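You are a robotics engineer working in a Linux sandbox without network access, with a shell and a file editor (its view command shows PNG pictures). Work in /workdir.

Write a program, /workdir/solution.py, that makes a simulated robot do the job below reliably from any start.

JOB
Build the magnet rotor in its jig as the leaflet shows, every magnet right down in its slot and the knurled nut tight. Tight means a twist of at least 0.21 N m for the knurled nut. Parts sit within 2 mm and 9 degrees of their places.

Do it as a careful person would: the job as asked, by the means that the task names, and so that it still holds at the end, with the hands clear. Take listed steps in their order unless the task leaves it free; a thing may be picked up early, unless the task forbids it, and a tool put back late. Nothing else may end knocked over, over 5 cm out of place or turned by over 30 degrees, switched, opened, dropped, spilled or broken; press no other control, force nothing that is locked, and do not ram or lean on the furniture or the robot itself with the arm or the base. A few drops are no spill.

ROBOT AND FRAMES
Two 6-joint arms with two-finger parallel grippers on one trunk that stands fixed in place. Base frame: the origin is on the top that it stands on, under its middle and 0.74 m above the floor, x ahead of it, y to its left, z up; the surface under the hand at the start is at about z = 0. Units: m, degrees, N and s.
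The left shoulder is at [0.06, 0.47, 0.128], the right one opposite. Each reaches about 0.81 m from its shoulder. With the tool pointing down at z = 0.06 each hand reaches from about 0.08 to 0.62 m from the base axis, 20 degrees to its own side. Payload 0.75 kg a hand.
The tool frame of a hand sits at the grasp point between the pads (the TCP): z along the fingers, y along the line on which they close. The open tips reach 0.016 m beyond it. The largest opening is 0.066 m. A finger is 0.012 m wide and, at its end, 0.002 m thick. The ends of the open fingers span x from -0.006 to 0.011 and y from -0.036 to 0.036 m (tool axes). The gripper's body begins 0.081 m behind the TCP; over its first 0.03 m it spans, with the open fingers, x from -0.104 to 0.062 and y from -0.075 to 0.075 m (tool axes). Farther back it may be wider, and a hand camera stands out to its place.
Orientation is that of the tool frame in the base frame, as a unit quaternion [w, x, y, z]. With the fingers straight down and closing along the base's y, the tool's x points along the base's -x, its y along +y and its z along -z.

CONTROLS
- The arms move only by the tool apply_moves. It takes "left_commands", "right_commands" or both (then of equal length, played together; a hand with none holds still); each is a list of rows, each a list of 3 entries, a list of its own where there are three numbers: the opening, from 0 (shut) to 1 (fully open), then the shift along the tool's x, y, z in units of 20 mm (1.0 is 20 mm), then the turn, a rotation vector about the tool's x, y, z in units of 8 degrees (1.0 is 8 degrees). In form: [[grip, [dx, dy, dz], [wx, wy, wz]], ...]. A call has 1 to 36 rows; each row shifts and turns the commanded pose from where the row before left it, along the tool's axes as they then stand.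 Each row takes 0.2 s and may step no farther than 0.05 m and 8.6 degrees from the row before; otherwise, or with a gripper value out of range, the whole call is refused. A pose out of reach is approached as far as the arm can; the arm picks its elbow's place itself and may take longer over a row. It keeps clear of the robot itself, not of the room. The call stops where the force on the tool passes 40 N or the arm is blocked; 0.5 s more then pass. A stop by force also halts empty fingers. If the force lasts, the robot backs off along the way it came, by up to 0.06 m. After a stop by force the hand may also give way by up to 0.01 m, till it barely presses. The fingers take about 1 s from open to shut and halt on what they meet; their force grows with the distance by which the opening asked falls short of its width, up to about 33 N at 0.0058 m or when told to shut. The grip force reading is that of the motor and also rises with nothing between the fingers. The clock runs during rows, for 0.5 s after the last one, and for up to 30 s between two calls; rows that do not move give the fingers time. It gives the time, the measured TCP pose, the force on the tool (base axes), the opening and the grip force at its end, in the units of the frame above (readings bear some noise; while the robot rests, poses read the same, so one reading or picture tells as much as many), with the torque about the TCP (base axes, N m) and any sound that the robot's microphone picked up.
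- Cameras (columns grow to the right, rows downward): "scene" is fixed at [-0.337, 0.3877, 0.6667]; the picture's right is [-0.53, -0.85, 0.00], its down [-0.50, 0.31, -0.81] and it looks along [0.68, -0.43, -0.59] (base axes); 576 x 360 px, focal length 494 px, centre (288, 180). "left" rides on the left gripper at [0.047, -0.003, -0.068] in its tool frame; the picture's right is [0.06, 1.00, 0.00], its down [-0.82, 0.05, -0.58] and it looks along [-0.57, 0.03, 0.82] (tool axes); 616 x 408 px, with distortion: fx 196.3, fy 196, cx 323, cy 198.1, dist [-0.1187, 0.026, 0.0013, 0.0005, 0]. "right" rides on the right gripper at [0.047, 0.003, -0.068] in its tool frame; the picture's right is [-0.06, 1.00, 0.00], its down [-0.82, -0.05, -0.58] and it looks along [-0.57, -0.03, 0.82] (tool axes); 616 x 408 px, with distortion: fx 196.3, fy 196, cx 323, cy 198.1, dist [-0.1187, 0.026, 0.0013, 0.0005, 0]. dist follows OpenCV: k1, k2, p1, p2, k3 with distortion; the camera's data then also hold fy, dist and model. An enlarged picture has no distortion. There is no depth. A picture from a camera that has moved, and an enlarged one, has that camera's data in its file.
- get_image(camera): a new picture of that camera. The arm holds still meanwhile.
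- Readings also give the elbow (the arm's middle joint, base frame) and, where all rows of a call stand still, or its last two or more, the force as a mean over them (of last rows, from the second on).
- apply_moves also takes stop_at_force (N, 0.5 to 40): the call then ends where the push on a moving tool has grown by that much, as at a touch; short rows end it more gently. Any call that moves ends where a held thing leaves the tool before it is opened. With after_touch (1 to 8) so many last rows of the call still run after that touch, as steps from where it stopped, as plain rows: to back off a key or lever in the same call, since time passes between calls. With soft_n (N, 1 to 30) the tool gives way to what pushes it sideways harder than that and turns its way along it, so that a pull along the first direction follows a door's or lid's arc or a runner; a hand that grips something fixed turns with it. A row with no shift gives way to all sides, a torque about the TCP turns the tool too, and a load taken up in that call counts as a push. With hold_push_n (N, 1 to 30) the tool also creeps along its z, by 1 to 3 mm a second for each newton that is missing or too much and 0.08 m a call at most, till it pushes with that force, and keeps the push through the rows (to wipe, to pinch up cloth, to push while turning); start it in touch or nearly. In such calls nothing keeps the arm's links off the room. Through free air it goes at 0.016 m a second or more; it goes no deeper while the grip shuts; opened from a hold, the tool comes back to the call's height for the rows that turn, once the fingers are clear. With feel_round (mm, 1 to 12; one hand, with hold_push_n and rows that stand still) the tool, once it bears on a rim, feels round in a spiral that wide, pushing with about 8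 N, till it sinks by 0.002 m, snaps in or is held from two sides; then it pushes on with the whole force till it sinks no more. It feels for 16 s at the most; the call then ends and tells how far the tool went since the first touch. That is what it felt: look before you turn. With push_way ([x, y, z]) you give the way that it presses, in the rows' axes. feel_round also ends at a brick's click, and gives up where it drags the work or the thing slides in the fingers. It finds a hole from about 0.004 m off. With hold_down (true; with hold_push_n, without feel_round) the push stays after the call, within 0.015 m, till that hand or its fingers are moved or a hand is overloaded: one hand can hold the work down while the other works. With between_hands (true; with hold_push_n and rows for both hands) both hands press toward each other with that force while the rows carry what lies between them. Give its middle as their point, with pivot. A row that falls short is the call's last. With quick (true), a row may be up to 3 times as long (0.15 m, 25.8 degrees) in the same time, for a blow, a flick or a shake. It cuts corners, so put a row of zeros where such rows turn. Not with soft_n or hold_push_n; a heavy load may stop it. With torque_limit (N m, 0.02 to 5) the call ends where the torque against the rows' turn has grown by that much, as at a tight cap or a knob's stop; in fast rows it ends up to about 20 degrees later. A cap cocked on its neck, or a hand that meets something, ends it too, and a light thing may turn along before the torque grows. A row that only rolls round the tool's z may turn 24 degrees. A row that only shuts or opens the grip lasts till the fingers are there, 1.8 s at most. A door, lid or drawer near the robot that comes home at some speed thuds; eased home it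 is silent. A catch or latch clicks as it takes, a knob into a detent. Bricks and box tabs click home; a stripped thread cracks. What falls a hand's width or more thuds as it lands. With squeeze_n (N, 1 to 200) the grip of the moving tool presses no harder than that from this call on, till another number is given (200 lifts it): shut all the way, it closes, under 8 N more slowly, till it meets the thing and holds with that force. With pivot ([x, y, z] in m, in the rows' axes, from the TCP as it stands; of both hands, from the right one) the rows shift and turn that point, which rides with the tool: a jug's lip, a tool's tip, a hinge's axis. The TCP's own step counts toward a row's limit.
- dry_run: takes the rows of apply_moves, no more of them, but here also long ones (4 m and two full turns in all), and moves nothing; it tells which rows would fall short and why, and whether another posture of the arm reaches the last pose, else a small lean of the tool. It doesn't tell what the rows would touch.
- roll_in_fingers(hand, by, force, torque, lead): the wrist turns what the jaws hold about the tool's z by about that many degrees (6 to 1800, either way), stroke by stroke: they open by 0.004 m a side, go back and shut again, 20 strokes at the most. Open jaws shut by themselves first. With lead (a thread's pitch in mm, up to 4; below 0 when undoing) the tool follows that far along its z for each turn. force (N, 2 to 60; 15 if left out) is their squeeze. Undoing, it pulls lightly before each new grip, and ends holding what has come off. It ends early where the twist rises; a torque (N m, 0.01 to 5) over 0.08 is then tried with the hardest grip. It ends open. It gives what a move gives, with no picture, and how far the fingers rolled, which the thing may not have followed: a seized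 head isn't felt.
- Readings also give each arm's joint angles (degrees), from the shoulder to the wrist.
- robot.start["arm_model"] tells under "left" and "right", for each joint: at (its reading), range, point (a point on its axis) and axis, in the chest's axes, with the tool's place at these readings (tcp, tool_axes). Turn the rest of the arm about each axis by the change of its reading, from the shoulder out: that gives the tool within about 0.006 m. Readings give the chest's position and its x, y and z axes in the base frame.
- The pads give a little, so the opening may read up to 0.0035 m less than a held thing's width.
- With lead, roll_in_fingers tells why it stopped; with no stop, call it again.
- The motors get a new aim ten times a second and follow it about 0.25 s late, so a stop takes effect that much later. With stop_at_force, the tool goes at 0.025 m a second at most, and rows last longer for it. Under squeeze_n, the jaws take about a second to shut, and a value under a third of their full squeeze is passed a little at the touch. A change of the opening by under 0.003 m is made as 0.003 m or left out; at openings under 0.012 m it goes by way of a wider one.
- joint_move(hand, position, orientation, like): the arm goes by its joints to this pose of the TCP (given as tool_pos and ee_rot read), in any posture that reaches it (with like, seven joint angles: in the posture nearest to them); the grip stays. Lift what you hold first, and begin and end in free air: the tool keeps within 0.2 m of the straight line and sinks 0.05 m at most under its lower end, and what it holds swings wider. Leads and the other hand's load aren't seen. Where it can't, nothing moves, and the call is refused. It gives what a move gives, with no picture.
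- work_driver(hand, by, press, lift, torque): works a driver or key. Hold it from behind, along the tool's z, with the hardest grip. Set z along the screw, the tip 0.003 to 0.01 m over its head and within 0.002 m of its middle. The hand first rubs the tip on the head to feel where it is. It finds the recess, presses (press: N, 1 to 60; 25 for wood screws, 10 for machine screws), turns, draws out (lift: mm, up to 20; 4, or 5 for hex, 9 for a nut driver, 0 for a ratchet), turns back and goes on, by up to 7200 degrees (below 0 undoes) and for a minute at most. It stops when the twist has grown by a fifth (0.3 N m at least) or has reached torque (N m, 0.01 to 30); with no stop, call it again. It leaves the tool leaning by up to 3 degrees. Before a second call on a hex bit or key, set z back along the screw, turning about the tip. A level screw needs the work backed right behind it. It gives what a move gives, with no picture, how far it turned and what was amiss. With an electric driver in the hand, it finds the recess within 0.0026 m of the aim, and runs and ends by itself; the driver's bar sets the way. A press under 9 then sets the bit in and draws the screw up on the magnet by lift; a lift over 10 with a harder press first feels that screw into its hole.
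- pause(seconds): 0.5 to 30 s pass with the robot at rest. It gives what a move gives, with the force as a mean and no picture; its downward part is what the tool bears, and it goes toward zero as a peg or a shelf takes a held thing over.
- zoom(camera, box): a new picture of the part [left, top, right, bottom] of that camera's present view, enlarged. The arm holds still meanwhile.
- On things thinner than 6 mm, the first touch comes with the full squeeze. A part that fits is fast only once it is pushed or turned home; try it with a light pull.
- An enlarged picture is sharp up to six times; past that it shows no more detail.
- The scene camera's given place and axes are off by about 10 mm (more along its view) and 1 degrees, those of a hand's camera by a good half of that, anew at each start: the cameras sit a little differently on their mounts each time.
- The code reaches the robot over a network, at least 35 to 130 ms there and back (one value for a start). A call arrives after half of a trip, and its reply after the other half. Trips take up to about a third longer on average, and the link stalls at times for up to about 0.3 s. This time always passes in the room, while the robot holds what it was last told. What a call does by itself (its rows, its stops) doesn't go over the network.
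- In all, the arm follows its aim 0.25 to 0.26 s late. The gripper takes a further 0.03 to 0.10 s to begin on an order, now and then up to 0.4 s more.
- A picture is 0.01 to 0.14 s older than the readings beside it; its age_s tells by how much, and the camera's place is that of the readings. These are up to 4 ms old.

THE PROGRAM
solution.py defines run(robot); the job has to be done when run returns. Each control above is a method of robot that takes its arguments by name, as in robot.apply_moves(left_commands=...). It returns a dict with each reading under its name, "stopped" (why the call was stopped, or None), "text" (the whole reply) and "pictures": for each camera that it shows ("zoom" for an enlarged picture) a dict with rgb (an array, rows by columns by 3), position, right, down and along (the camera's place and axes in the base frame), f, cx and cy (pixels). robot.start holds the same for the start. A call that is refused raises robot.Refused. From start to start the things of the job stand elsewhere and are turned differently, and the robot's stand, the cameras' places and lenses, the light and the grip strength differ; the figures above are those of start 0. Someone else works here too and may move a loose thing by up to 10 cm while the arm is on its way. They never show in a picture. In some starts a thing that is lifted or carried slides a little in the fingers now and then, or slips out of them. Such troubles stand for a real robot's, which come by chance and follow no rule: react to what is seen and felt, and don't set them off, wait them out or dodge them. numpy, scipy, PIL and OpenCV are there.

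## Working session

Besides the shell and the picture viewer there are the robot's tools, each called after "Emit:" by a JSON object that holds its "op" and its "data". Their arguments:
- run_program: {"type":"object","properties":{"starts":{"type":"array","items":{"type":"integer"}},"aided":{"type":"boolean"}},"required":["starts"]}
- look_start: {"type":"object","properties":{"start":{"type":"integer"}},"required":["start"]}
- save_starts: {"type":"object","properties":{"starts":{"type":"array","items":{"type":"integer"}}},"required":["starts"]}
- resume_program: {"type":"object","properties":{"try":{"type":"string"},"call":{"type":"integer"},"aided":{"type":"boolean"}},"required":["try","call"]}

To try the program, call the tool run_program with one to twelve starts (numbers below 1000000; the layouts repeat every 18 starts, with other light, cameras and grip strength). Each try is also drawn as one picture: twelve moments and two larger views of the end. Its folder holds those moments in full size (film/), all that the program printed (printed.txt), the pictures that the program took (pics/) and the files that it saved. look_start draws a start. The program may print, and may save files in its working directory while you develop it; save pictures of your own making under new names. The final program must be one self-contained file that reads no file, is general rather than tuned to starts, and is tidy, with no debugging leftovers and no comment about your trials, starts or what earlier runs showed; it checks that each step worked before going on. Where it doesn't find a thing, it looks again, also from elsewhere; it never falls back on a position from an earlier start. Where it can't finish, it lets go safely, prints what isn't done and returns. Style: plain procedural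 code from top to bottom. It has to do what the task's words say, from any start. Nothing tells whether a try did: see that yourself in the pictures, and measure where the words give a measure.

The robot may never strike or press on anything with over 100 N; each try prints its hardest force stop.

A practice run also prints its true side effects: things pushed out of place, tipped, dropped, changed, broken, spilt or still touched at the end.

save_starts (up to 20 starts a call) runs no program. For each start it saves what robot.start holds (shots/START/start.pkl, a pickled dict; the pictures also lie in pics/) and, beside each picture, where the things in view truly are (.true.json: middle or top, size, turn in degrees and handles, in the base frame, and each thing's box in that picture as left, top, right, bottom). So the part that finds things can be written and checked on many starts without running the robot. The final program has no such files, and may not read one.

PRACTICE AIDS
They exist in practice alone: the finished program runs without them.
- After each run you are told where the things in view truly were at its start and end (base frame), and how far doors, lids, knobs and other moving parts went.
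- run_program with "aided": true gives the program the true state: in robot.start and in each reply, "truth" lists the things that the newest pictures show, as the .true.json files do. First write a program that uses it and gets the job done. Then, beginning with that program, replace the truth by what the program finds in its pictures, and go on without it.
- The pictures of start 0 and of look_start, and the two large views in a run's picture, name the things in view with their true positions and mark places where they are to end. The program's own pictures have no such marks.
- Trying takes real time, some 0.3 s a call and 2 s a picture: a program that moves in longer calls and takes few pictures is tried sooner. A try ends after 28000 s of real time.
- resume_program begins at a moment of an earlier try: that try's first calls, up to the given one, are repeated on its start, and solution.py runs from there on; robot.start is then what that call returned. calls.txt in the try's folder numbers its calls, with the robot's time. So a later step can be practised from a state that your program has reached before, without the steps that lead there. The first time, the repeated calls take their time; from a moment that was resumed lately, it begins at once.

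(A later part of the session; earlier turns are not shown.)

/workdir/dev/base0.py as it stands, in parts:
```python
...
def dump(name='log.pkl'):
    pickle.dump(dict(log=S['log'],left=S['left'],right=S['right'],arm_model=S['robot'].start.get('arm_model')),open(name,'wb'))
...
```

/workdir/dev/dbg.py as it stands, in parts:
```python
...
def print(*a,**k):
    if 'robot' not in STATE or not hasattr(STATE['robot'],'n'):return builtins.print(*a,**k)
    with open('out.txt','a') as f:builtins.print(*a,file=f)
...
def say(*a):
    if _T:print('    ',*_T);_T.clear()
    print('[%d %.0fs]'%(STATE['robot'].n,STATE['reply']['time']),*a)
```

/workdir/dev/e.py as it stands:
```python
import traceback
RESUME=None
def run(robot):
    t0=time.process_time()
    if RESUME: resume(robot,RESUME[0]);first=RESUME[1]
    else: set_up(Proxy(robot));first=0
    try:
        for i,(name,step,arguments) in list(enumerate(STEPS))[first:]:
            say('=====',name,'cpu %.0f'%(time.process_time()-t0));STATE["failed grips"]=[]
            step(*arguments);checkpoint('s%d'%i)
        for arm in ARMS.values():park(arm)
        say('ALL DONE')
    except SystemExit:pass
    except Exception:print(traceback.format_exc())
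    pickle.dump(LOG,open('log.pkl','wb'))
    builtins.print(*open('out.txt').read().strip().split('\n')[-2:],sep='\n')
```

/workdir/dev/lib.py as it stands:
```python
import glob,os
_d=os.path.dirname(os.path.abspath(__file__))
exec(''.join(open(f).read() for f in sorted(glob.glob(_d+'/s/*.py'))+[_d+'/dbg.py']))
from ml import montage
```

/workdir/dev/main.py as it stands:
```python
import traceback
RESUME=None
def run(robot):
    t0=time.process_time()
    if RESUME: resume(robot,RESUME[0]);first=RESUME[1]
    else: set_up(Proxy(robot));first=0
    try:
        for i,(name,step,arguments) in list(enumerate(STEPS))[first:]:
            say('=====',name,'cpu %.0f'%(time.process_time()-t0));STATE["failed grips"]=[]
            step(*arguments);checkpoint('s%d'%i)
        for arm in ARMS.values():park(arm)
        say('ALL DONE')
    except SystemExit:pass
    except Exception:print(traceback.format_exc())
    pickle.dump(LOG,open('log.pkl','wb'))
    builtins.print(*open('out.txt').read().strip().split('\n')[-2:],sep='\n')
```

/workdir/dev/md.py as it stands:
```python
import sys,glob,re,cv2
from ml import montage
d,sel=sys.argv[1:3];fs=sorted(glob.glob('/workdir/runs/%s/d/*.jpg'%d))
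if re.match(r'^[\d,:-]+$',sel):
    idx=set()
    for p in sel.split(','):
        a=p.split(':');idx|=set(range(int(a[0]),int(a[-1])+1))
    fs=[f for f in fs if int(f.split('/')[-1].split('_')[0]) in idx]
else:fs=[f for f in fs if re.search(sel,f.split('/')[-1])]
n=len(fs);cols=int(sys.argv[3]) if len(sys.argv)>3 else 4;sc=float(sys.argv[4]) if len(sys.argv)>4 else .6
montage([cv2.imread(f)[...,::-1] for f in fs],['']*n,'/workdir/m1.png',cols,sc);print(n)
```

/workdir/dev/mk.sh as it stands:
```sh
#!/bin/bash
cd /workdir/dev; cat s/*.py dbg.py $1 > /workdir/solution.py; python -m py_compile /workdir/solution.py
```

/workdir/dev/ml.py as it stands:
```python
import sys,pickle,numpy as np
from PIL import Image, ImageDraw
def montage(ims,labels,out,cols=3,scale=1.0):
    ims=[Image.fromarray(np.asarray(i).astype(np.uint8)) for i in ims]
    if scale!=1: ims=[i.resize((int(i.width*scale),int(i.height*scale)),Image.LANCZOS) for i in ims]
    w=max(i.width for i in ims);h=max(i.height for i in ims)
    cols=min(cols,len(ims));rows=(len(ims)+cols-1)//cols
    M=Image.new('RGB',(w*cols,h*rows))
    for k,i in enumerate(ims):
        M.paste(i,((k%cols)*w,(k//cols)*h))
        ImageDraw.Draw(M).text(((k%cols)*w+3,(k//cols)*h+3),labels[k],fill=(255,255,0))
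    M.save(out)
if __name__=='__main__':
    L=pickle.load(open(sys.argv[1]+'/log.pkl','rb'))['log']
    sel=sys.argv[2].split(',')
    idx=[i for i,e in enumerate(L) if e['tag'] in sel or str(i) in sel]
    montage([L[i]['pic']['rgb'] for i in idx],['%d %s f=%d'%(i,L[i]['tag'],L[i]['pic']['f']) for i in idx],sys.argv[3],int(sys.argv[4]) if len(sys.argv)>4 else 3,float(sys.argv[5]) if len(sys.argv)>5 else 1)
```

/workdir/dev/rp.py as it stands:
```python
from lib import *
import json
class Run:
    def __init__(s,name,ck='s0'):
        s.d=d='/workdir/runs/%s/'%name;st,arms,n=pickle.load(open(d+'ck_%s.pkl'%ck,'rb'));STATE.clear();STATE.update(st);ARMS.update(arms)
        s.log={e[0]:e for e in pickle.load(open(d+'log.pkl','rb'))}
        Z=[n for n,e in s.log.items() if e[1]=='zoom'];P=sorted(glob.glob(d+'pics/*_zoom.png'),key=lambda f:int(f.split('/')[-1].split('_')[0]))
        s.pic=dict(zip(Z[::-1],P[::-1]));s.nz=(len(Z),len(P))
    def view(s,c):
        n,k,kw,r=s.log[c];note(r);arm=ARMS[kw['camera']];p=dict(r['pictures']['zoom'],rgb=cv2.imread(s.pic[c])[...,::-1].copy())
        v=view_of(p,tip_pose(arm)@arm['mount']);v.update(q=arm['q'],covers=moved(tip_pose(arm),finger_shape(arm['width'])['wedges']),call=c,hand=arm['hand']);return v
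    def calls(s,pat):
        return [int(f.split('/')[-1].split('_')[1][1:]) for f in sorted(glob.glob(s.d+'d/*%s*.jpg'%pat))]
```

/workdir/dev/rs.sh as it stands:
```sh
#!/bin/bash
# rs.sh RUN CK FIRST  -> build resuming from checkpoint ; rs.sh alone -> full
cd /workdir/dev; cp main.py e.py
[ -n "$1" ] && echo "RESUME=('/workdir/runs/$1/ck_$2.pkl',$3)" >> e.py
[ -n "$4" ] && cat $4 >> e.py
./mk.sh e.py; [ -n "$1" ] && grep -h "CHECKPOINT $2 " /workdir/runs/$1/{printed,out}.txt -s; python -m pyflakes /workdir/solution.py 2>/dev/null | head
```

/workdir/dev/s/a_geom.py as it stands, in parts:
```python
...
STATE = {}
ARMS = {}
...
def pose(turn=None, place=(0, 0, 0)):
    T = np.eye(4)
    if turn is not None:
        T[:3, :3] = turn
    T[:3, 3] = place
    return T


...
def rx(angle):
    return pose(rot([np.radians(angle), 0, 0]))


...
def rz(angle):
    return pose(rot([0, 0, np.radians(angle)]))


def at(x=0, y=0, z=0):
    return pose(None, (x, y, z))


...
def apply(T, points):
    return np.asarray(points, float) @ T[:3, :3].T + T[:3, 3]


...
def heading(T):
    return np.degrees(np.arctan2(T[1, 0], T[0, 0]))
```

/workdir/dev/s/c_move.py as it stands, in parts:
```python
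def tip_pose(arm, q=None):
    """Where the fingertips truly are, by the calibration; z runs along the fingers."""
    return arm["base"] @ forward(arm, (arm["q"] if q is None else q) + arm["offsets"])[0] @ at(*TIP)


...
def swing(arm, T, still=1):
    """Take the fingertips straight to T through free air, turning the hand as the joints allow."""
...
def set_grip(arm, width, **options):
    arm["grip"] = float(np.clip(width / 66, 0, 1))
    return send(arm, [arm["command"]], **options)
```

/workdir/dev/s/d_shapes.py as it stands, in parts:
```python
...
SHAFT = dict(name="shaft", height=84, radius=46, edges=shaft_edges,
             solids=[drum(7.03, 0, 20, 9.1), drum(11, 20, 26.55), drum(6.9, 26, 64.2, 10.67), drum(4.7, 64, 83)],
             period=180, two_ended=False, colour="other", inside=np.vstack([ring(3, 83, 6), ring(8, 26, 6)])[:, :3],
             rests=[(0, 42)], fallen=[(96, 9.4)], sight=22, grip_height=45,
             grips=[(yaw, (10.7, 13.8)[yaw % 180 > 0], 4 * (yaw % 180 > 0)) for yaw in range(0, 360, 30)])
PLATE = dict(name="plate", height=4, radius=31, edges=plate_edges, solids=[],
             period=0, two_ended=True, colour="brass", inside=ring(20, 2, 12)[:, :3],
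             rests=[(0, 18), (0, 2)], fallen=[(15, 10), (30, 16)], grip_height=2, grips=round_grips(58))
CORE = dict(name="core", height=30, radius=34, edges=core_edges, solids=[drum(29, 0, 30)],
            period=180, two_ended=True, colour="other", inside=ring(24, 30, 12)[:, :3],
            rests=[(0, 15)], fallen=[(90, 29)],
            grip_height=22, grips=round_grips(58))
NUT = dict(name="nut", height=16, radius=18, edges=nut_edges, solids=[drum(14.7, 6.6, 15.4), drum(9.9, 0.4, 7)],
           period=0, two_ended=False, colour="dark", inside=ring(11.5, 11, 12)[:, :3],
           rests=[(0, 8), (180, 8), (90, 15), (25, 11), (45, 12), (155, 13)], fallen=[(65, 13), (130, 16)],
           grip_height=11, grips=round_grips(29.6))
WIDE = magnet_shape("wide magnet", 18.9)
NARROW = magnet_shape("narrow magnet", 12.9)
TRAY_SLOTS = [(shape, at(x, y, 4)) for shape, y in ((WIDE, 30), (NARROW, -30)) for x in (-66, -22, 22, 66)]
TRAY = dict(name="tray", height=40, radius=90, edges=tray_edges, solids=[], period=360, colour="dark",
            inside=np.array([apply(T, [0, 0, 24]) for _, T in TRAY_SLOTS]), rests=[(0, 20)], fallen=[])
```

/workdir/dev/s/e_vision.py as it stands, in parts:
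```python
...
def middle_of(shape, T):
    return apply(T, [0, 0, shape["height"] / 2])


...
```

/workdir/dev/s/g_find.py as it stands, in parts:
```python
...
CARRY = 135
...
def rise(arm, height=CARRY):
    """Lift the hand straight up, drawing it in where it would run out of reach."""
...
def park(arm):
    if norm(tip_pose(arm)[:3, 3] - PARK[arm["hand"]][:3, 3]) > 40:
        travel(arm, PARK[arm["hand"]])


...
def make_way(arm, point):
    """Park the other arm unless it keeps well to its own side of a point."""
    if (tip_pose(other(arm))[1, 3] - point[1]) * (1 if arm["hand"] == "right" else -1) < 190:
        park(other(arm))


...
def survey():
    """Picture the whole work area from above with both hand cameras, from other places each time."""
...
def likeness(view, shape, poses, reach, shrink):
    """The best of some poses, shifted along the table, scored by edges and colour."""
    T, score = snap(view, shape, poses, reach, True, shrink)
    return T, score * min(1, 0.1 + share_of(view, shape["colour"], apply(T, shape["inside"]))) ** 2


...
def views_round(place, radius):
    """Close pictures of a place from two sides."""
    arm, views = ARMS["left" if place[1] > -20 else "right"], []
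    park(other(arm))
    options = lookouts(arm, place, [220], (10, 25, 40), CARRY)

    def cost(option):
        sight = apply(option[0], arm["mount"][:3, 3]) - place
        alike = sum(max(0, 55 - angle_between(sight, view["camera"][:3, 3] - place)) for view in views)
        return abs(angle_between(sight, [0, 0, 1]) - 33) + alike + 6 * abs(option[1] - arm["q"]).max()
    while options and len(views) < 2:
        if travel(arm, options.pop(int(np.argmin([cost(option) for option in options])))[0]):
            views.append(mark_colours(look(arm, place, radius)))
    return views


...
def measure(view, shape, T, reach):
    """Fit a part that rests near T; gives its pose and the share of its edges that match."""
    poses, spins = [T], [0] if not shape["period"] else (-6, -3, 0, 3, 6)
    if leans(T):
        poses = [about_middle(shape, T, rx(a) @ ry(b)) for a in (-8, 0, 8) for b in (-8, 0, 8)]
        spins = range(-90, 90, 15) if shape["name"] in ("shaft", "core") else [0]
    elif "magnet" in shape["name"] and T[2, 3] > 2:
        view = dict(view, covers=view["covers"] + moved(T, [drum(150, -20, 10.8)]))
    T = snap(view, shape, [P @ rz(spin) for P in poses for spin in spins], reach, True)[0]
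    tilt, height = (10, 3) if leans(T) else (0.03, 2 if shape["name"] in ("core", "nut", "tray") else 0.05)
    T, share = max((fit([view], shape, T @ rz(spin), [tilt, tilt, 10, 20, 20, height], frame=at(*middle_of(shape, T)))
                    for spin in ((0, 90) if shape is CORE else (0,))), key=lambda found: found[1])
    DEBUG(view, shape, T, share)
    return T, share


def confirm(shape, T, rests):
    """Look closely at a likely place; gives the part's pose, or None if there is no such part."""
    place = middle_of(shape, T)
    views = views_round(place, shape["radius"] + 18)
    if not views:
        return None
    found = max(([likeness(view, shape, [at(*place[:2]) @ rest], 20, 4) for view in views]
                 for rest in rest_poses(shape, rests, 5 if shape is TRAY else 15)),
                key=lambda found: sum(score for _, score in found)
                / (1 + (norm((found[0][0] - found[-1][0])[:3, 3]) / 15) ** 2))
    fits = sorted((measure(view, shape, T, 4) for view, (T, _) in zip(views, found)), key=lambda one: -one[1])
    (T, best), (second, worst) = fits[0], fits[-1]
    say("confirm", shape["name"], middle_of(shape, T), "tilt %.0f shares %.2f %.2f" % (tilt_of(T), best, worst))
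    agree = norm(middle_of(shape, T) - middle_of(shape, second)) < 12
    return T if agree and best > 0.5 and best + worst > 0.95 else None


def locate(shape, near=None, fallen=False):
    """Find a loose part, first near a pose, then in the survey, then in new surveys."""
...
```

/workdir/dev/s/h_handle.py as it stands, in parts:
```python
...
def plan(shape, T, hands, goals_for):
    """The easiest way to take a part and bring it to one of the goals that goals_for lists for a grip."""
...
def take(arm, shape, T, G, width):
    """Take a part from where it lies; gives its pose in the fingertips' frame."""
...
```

```bash
cd /workdir/dev; cat > x.py <<'E'
def drops():
    rng=np.random.default_rng(int(STATE['jig'][0,3]*100));jig=STATE['jig'];places=[]
    def drop(arm,shape,T):
        share=rng.choice([0,0.3,0.6,0.85,1.0]) if 'magnet' not in shape['name'] else next(SH)
        if share:
            rise(arm);here=tip_pose(arm);p=here[:3,3]+share*(jig[:3,3]-here[:3,3])*[1,1,0]
            make_way(arm,p);swing(arm,pose(here[:3,:3],p))
        p=tip_pose(arm)[:3,3];arm['held']=arm['load']=0;set_grip(arm,66);rise(arm);places.append((shape['name'],p));say('dropped',shape['name'],p)
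    SH=iter([0,0,0.2,0.45,0.7,0.9])
    tray=locate(TRAY)
    for shape in (SHAFT,PLATE,CORE,NUT):
        try:
            T=locate(shape);cost,arm,T,G,width,goal=plan(shape,T,ARMS,lambda G:[(T,0)]);take(arm,shape,T,G,width);drop(arm,shape,T)
        except Exception as e:print('ERR',shape['name'],e)
    for i in (0,5,1,6,2,7):
        shape,P=TRAY_SLOTS[i];T=tray@P
        try:
            cost,arm,T,G,width,goal=plan(shape,T,['right'],lambda G:[(T,0)]);take(arm,shape,T,G,width);drop(arm,shape,T)
        except Exception as e:print('ERR',shape['name'],e)
    n=STATE['robot'].n;survey();data=dict(places=places,survey=(n,STATE['robot'].n),close=[])
    r=STATE['robot'].get_image(camera='scene');tr=r['truth'];data['truth']=tr
    p=STATE['robot'].start['truth'];data['start']=p
    tj=at(*JIGT)@rz(-90);W=(jig if heading(jig)<0 else jig@rz(180))@inv(tj);data['W']=W
    for t in tr:
        c=apply(W,1000*np.array(t['centre']));say(t['name'],c,t['yaw'],t['tilt'])
        if t['name']=='leaflet' or ('magnet' in t['name'] and t['tilt']<3 and abs(c[2]-19)<1) or ('plate' in t['name'] and t['tilt']<1 and abs(c[2]-18)<.5):continue
        if c[2]<-20 or norm(c[:2])>700:continue
        n=STATE['robot'].n;views_round(c+rng.normal(0,4,3)*[1,1,0],{'ro':64,'br':49,'sl':52,'kn':36}.get(t['name'][:2],38));data['close'].append((t,n,STATE['robot'].n))
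    pickle.dump(data,open('drops.pkl','wb'))
JIGT=(235,100)
STEPS=[STEPS[0],('drops',drops,())]
E
python - <<'E'
import re
f='/workdir/dev/s/g_find.py';s=open(f).read()
s=s.replace('''    views = views_round(place, shape["radius"] + 18)
    if not views:
        return None
    found = max(([likeness(view, shape, [at(*place[:2]) @ rest], 20, 4) for view in views]''','''    reach = 50 if shape is TRAY else 20
    views = views_round(place, shape["radius"] + reach)
    if not views:
        return None
    found = max(([likeness(view, shape, [at(*place[:2]) @ rest], reach, 4) for view in views]''')
open(f,'w').write(s)
E
./rs.sh 037_start2 s0 1 x.py
```

```text
CHECKPOINT s0 call 97 t 170.0
```

Emit:
{"op": "resume_program", "data": {"try": "037_start2", "call": 97, "aided": true}}

```text
start 2: the program ran to its end; ended at 1021 s after 405 calls; force stops 0; side effects: none; picture: runs/038_start2/film.png
truly, at the start (base frame, m): rotor shaft middle [0.226, 0.438, 0.042], turned -162.0 degrees; brass end plate middle [0.3, 0.359, 0.018], turned -90.0 degrees; brass end plate middle [0.3, 0.271, 0.018], turned -90.0 degrees; slotted rotor core middle [0.406, 0.368, 0.015], turned 47.0 degrees; wide magnet middle [0.293, -0.059, 0.019], turned -90.0 degrees; wide magnet middle [0.293, -0.103, 0.019], turned -90.0 degrees; wide magnet middle [0.293, -0.147, 0.019], turned -90.0 degrees; wide magnet middle [0.293, -0.191, 0.019], turned -90.0 degrees; narrow magnet middle [0.233, -0.059, 0.019], turned -90.0 degrees; narrow magnet middle [0.233, -0.103, 0.019], turned -90.0 degrees; narrow magnet middle [0.233, -0.147, 0.019], turned -90.0 degrees; narrow magnet middle [0.233, -0.191, 0.019], turned -90.0 degrees; knurled nut middle [0.244, 0.183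, 0.008], turned -175.0 degrees; leaflet middle [0.526, 0.037, 0.133], turned -84.0 degrees
truly, at the end (base frame, m): rotor shaft middle [0.29, 0.192, 0.009], turned -20.0 degrees; brass end plate middle [0.3, 0.359, 0.018], turned -90.0 degrees; brass end plate middle [0.3, 0.271, 0.018], turned -90.0 degrees; slotted rotor core middle [0.42, 0.426, 0.015], turned 44.0 degrees; wide magnet middle [0.293, -0.056, 0.021], turned -90.0 degrees; wide magnet middle [0.288, -0.16, 0.023], turned 4.0 degrees; wide magnet middle [0.294, -0.147, 0.019], turned -90.0 degrees; wide magnet middle [0.293, -0.191, 0.019], turned -90.0 degrees; narrow magnet middle [0.233, -0.059, 0.019], turned -90.0 degrees; narrow magnet middle [0.241, -0.116, 0.017], turned -167.0 degrees; narrow magnet middle [0.232, 0.003, 0.003], turned 171.0 degrees; narrow magnet middle [0.255, -0.003, 0.003], turned 169.0 degrees; knurled nut middle [0.234, 0.101, 0.036], turned -173.0 degrees
CHECKPOINT s1 call 501 t 1015.9
[502 1021s] ALL DONE
```

```bash
cd /workdir/dev; cat ../runs/038_start2/out.txt | grep -v "shut\|candid" | cut -c1-160
```

```text
[97 170s] ===== drops cpu 0
[140 276s] confirm tray [264.12 -124.98  19.59] tilt 0 shares 1.00 0.98
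[145 296s] confirm shaft [297.01 233.29  42.00] tilt 0 shares 0.40 0.33
[149 302s] confirm shaft [212.31 148.64  42.00] tilt 0 shares 0.23 0.19
[153 312s] confirm shaft [284.52 399.72  42.00] tilt 0 shares 0.25 0.13
[157 321s] confirm shaft [269.96 244.36  42.00] tilt 0 shares 0.22 0.20
[163 337s] confirm shaft [239.95 -183.90  42.00] tilt 0 shares 0.17 0.07
[168 348s] confirm shaft [307.83 394.83  42.00] tilt 0 shares 0.20 0.14
[173 360s] confirm shaft [274.94 -143.87  42.00] tilt 0 shares 0.24 0.21
[212 426s] confirm shaft [226.33 439.05  41.99] tilt 0 shares 0.96 0.64
[227 453s] dropped shaft [235.27 151.36 134.35]
[231 462s] confirm plate [299.52 270.18  17.99] tilt 0 shares 0.73 0.62
ERR plate the plate isn't where it was
[242 484s] confirm core [406.53 367.27  12.08] tilt 0 shares 0.98 0.94
ERR core the core isn't where it was
[252 537s] confirm nut [240.79 182.21  17.01] tilt 148 shares 0.37 0.25
[257 552s] confirm nut [203.42 -130.45  17.24] tilt 84 shares 0.24 0.20
[261 558s] confirm nut [193.04 -140.18  15.99] tilt 88 shares 0.23 0.21
[265 565s] confirm nut [198.83 -120.52   9.76] tilt 46 shares 0.20 0.18
[269 572s] confirm nut [195.00 -81.78  17.04] tilt 76 shares 0.22 0.21
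[274 587s] confirm nut [389.24 388.67  17.05] tilt 83 shares 0.26 0.18
[279 604s] confirm nut [190.75 -62.25  11.78] tilt 101 shares 0.45 0.39
[284 619s] confirm nut [254.74 341.28  15.37] tilt 80 shares 0.25 0.20
[324 707s] confirm nut [244.56 184.60   7.77] tilt 0 shares 0.80 0.80
[339 734s] dropped nut [235.17 100.77 134.37]
[354 759s] dropped wide magnet [294.39 -60.46  45.26]
[368 779s] dropped narrow magnet [234.12 -101.87  47.69]
[383 803s] dropped wide magnet [285.19 -66.93 134.05]
[398 826s] dropped narrow magnet [237.45 -36.75 139.01]
ERR wide magnet the fingers didn't get round the wide magnet
[423 865s] dropped narrow magnet [237.60  11.62 136.13]
[461 920s] rotor shaft [291.08 191.42   9.00] -20.0 96
[465 928s] brass end plate [301.08 358.42  18.00] -90.0 0
[465 928s] brass end plate [301.08 270.42  18.00] -90.0 0
[465 928s] slotted rotor core [421.08 425.43  15.00] 44.0 0
[469 940s] wide magnet [294.08 -56.58  21.00] -90.0 54
[475 958s] wide magnet [289.09 -160.58  23.00] 4.0 90
[479 965s] wide magnet [295.08 -147.58  19.00] -90.0 8
[483 970s] wide magnet [294.09 -191.58  19.00] -90.0 0
[483 970s] narrow magnet [234.08 -59.58  19.00] -90.0 0
[483 970s] narrow magnet [242.08 -116.58  17.00] -167.0 90
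[487 980s] narrow magnet [233.08   2.42   3.00] 171.0 90
[493 998s] narrow magnet [256.08  -3.58   3.00] 169.0 90
[497 1009s] knurled nut [235.08 100.42  36.00] -173.0 0
CHECKPOINT s1 call 501 t 1015.9
[502 1021s] ALL DONE
```

View /workdir/runs/038_start2/film.png

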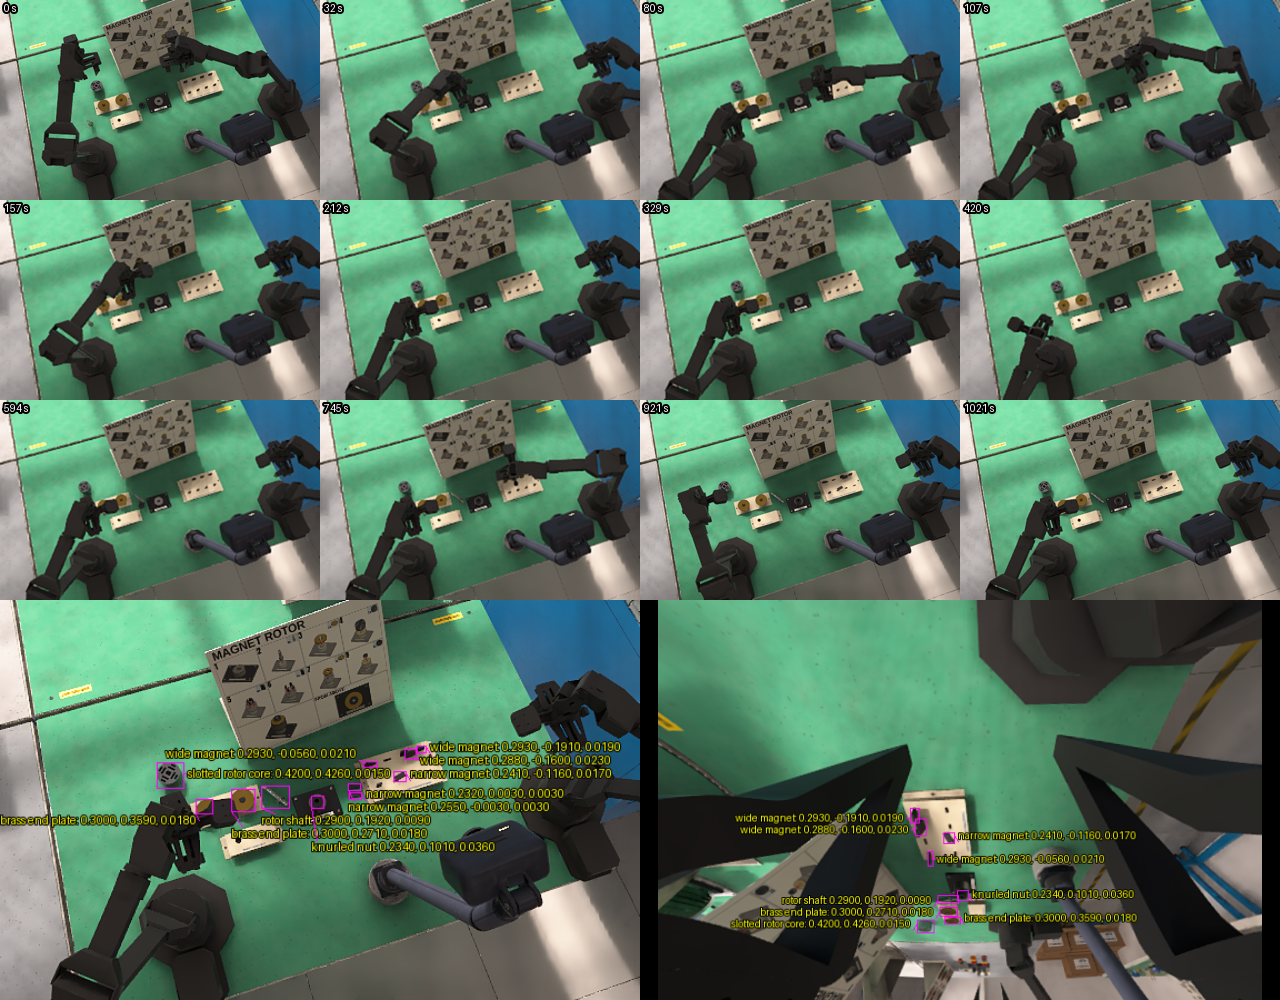

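```bash
cd /workdir/dev; grep candid ../runs/038_start2/out.txt | cut -c1-160; python - <<'E'
from rp import *
r=Run('038_start2','s1');print(r.nz);S=r.calls('survey');print(S)
E
python md.py 038_start2 "c(1[0-3][0-9])_survey" 5 0.42
```

```text
[97 170s] candidates tray 0.13(263,-81,20 t0) 0.08(324,-125,20 t0) 0.06(293,339,20 t0) 0.05(234,374,20 t0) 0.05(115,506,20 t0)
[135 243s] candidates tray 0.19(263,-125,20 t0) 0.09(34,407,20 t0) 0.07(53,439,20 t0) 0.07(324,-125,20 t0) 0.07(92,440,20 t0)
[140 276s] candidates shaft 0.25(273,233,42 t0) 0.22(209,130,42 t0) 0.21(527,237,42 t0) 0.20(292,394,42 t0) 0.19(281,235,42 t0)
[208 410s] candidates shaft 0.34(226,438,42 t0) 0.28(250,187,42 t0) 0.23(269,389,42 t0) 0.22(270,323,42 t0) 0.21(176,209,42 t0)
[227 453s] candidates plate 0.43(300,269,18 t0) 0.39(300,358,18 t0) 0.23(481,-61,2 t0) 0.12(299,352,18 t0) 0.10(296,268,18 t0)
[237 472s] candidates core 0.55(405,367,15 t0) 0.21(299,268,15 t0) 0.21(301,358,15 t0) 0.16(203,321,15 t0) 0.14(468,-66,15 t0)
[247 498s] candidates nut 0.61(245,183,8 t0) 0.34(190,-127,15 t90) 0.34(189,-126,15 t90) 0.34(189,-132,15 t90) 0.33(189,-85,15 t90)
[320 669s] candidates nut 0.51(241,185,11 t25) 0.33(189,-198,15 t90) 0.31(190,-58,15 t90) 0.31(189,-176,15 t90) 0.31(189,-106,15 t90)
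(143, 144)
[101, 103, 105, 107, 109, 111, 115, 117, 119, 121, 123, 125, 127, 129, 131, 133, 135, 176, 178, 180, 182, 184, 186, 190, 192, 194, 196, 198, 200, 202, 204, 206, 208, 288, 290, 292, 294, 296, 298, 302, 304, 306, 308, 310, 312, 314, 316, 318, 320, 426, 428, 430, 432, 434, 436, 440, 442, 444, 446, 448, 450, 452, 454, 456, 458, 460]
17
```

View /workdir/m1.png

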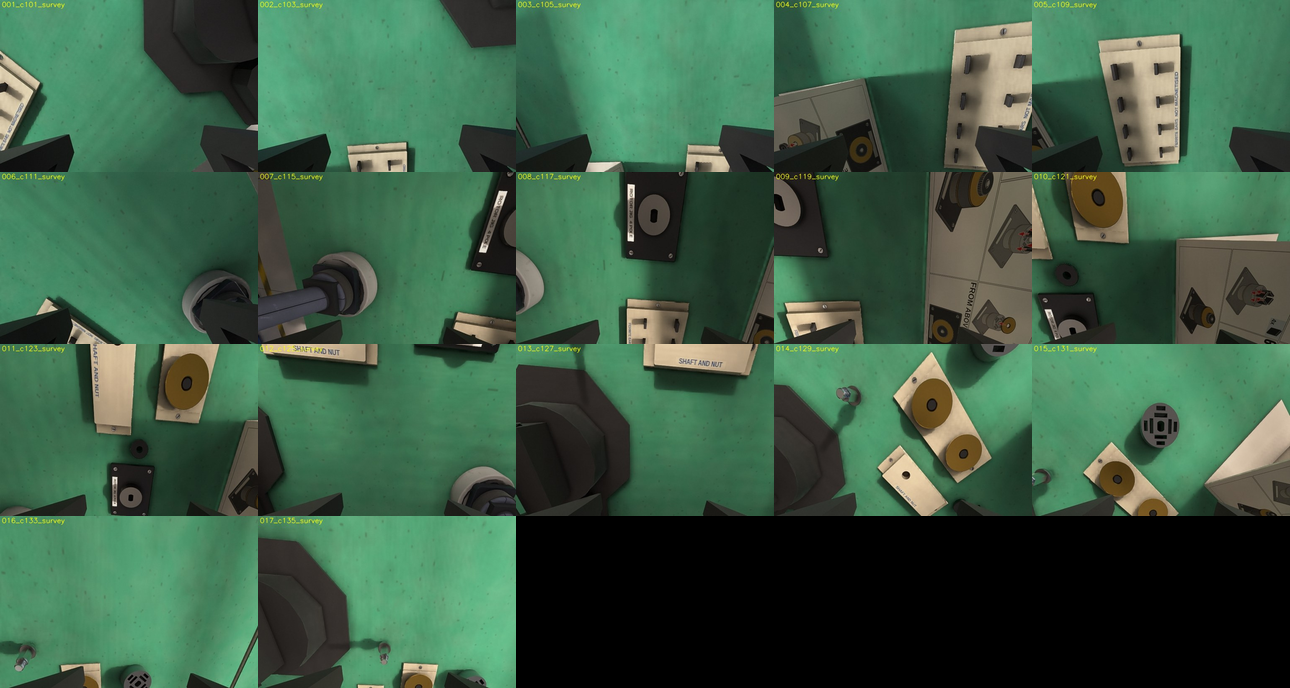

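```bash
cd /workdir/dev; python md.py 038_start2 "c2[345][0-9]_(plate|nut)" 4 0.55; ls ../shots
```

```text
8
0
1
10
11
12
13
14
15
16
17
2
3
4
5
6
7
8
9
```

View /workdir/m1.png

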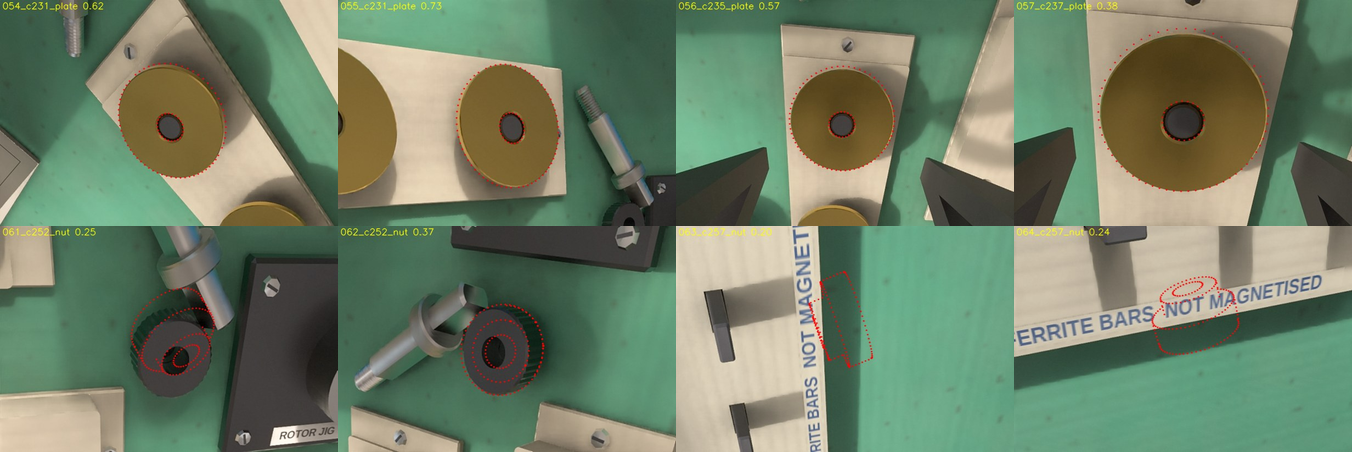

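```bash
cd /workdir/dev; python - <<'E'
f='/workdir/dev/s/g_find.py';s=open(f).read()
s=s.replace('''2 if shape["name"] in ("core", "nut", "tray") else 0.05)''','''2 if shape["name"] in ("core", "nut", "tray", "plate") else 0.05)''')
s=s.replace('''[0, 0, 1]) - 33)''','''[0, 0, 1]) - 42)''').replace("(10, 25, 40), CARRY)","(15, 30, 45), CARRY)").replace("max(0, 55 - angle_between","max(0, 65 - angle_between")
open(f,'w').write(s)
E
cat > x.py <<'E'
SHP={'ro':SHAFT,'br':PLATE,'sl':CORE,'kn':NUT,'wi':WIDE,'na':NARROW}
def drops():
    jig=STATE['jig'];rng=np.random.default_rng(int(jig[0,3]*100));tr=STATE['robot'].start['truth']
    tr=STATE['robot'].get_image(camera='scene')['truth']+tr
    def uniq(tr):
        out=[]
        for t in tr:
            if not any(t['name']==u['name'] and norm(np.subtract(t['centre'],u['centre']))<.004 for u in out):out.append(t)
        return out
    tr=uniq(tr)
    p=max((t['centre'] for t in tr if 'plate' in t['name']),key=lambda c:c[1]);tj=at(1000*p[0]-65,1000*p[1]-259,0)@rz(-90)
    W=(jig if heading(jig)<0 else jig@rz(180))@inv(tj);data=dict(W=W,sets=[]);tray=W@tj@rz(90)@at(28,-225)@rz(-90)
    def close(tr,first):
        out=[]
        for t in tr:
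            c=apply(W,1000*np.array(t['centre']))
            if t['name']=='leaflet' or ('magnet' in t['name'] and t['tilt']<3 and abs(c[2]-19)<1):continue
            if not first and 'plate' in t['name'] and t['tilt']<1 and abs(c[2]-18)<.5:continue
            if c[2]<-20 or norm(c[:2])>750:continue
            say(t['name'],c,t['yaw'],t['tilt'])
            n=STATE['robot'].n;views_round(c+rng.normal(0,4,3)*[1,1,0],SHP[t['name'][:2]]['radius']+20);out.append((t,n,STATE['robot'].n))
        return out
    data['sets'].append(dict(truth=tr,survey=(0,STATE['robot'].n-1),close=close(tr,True)))
    n=STATE['robot'].n;views_round(middle_of(TRAY,tray),140);data['tray']=(tray,n,STATE['robot'].n)
    pickle.dump(data,open('drops.pkl','wb'))
    def drop(arm,shape,share):
        if share:
            rise(arm);here=tip_pose(arm);p=here[:3,3]+share*(jig[:3,3]-here[:3,3])*[1,1,0]
            make_way(arm,p);swing(arm,pose(here[:3,:3],p))
        p=tip_pose(arm)[:3,3];arm['held']=arm['load']=0;set_grip(arm,66);rise(arm);say('dropped',shape['name'],p)
    for key in ('br','ro','kn','sl'):
        shape=SHP[key]
        try:
            t=[t for t in tr if t['name'][:2]==key][0]
            if 3<t['tilt']<177:continue
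            T=W@at(*1000*np.array(t['centre']))@rz(t['yaw']+90*(key in('ro','sl'))*0)@rx(t['tilt'])@at(z=-shape['height']/2)
            T=confirm(shape,T,[(t['tilt'],1000*t['centre'][2])])
            cost,arm,T,G,width,goal=plan(shape,T,ARMS,lambda G:[(T,0)]);take(arm,shape,T,G,width);drop(arm,shape,rng.choice([0,0.25,0.5,0.75]))
        except Exception as e:print('ERR',shape['name'],repr(e))
    for i,share in zip((3,6,0,5),(0,rng.uniform(0,.3),rng.uniform(.3,.7),rng.uniform(.7,1))):
        shape,P=TRAY_SLOTS[i];T=tray@P
        try:
            cost,arm,T,G,width,goal=plan(shape,T,['right'],lambda G:[(T,0)]);take(arm,shape,T,G,width);drop(arm,shape,share)
        except Exception as e:print('ERR',shape['name'],repr(e))
    n=STATE['robot'].n;survey();m=STATE['robot'].n
    for a in ARMS.values():park(a)
    tr=STATE['robot'].get_image(camera='scene')['truth']
    data['sets'].append(dict(truth=tr,survey=(n,m),close=close(tr,False)))
    pickle.dump(data,open('drops.pkl','wb'))
STEPS=[STEPS[0],('drops',drops,())]
E
./rs.sh "" "" "" x.py
```

```text
(no output)
```

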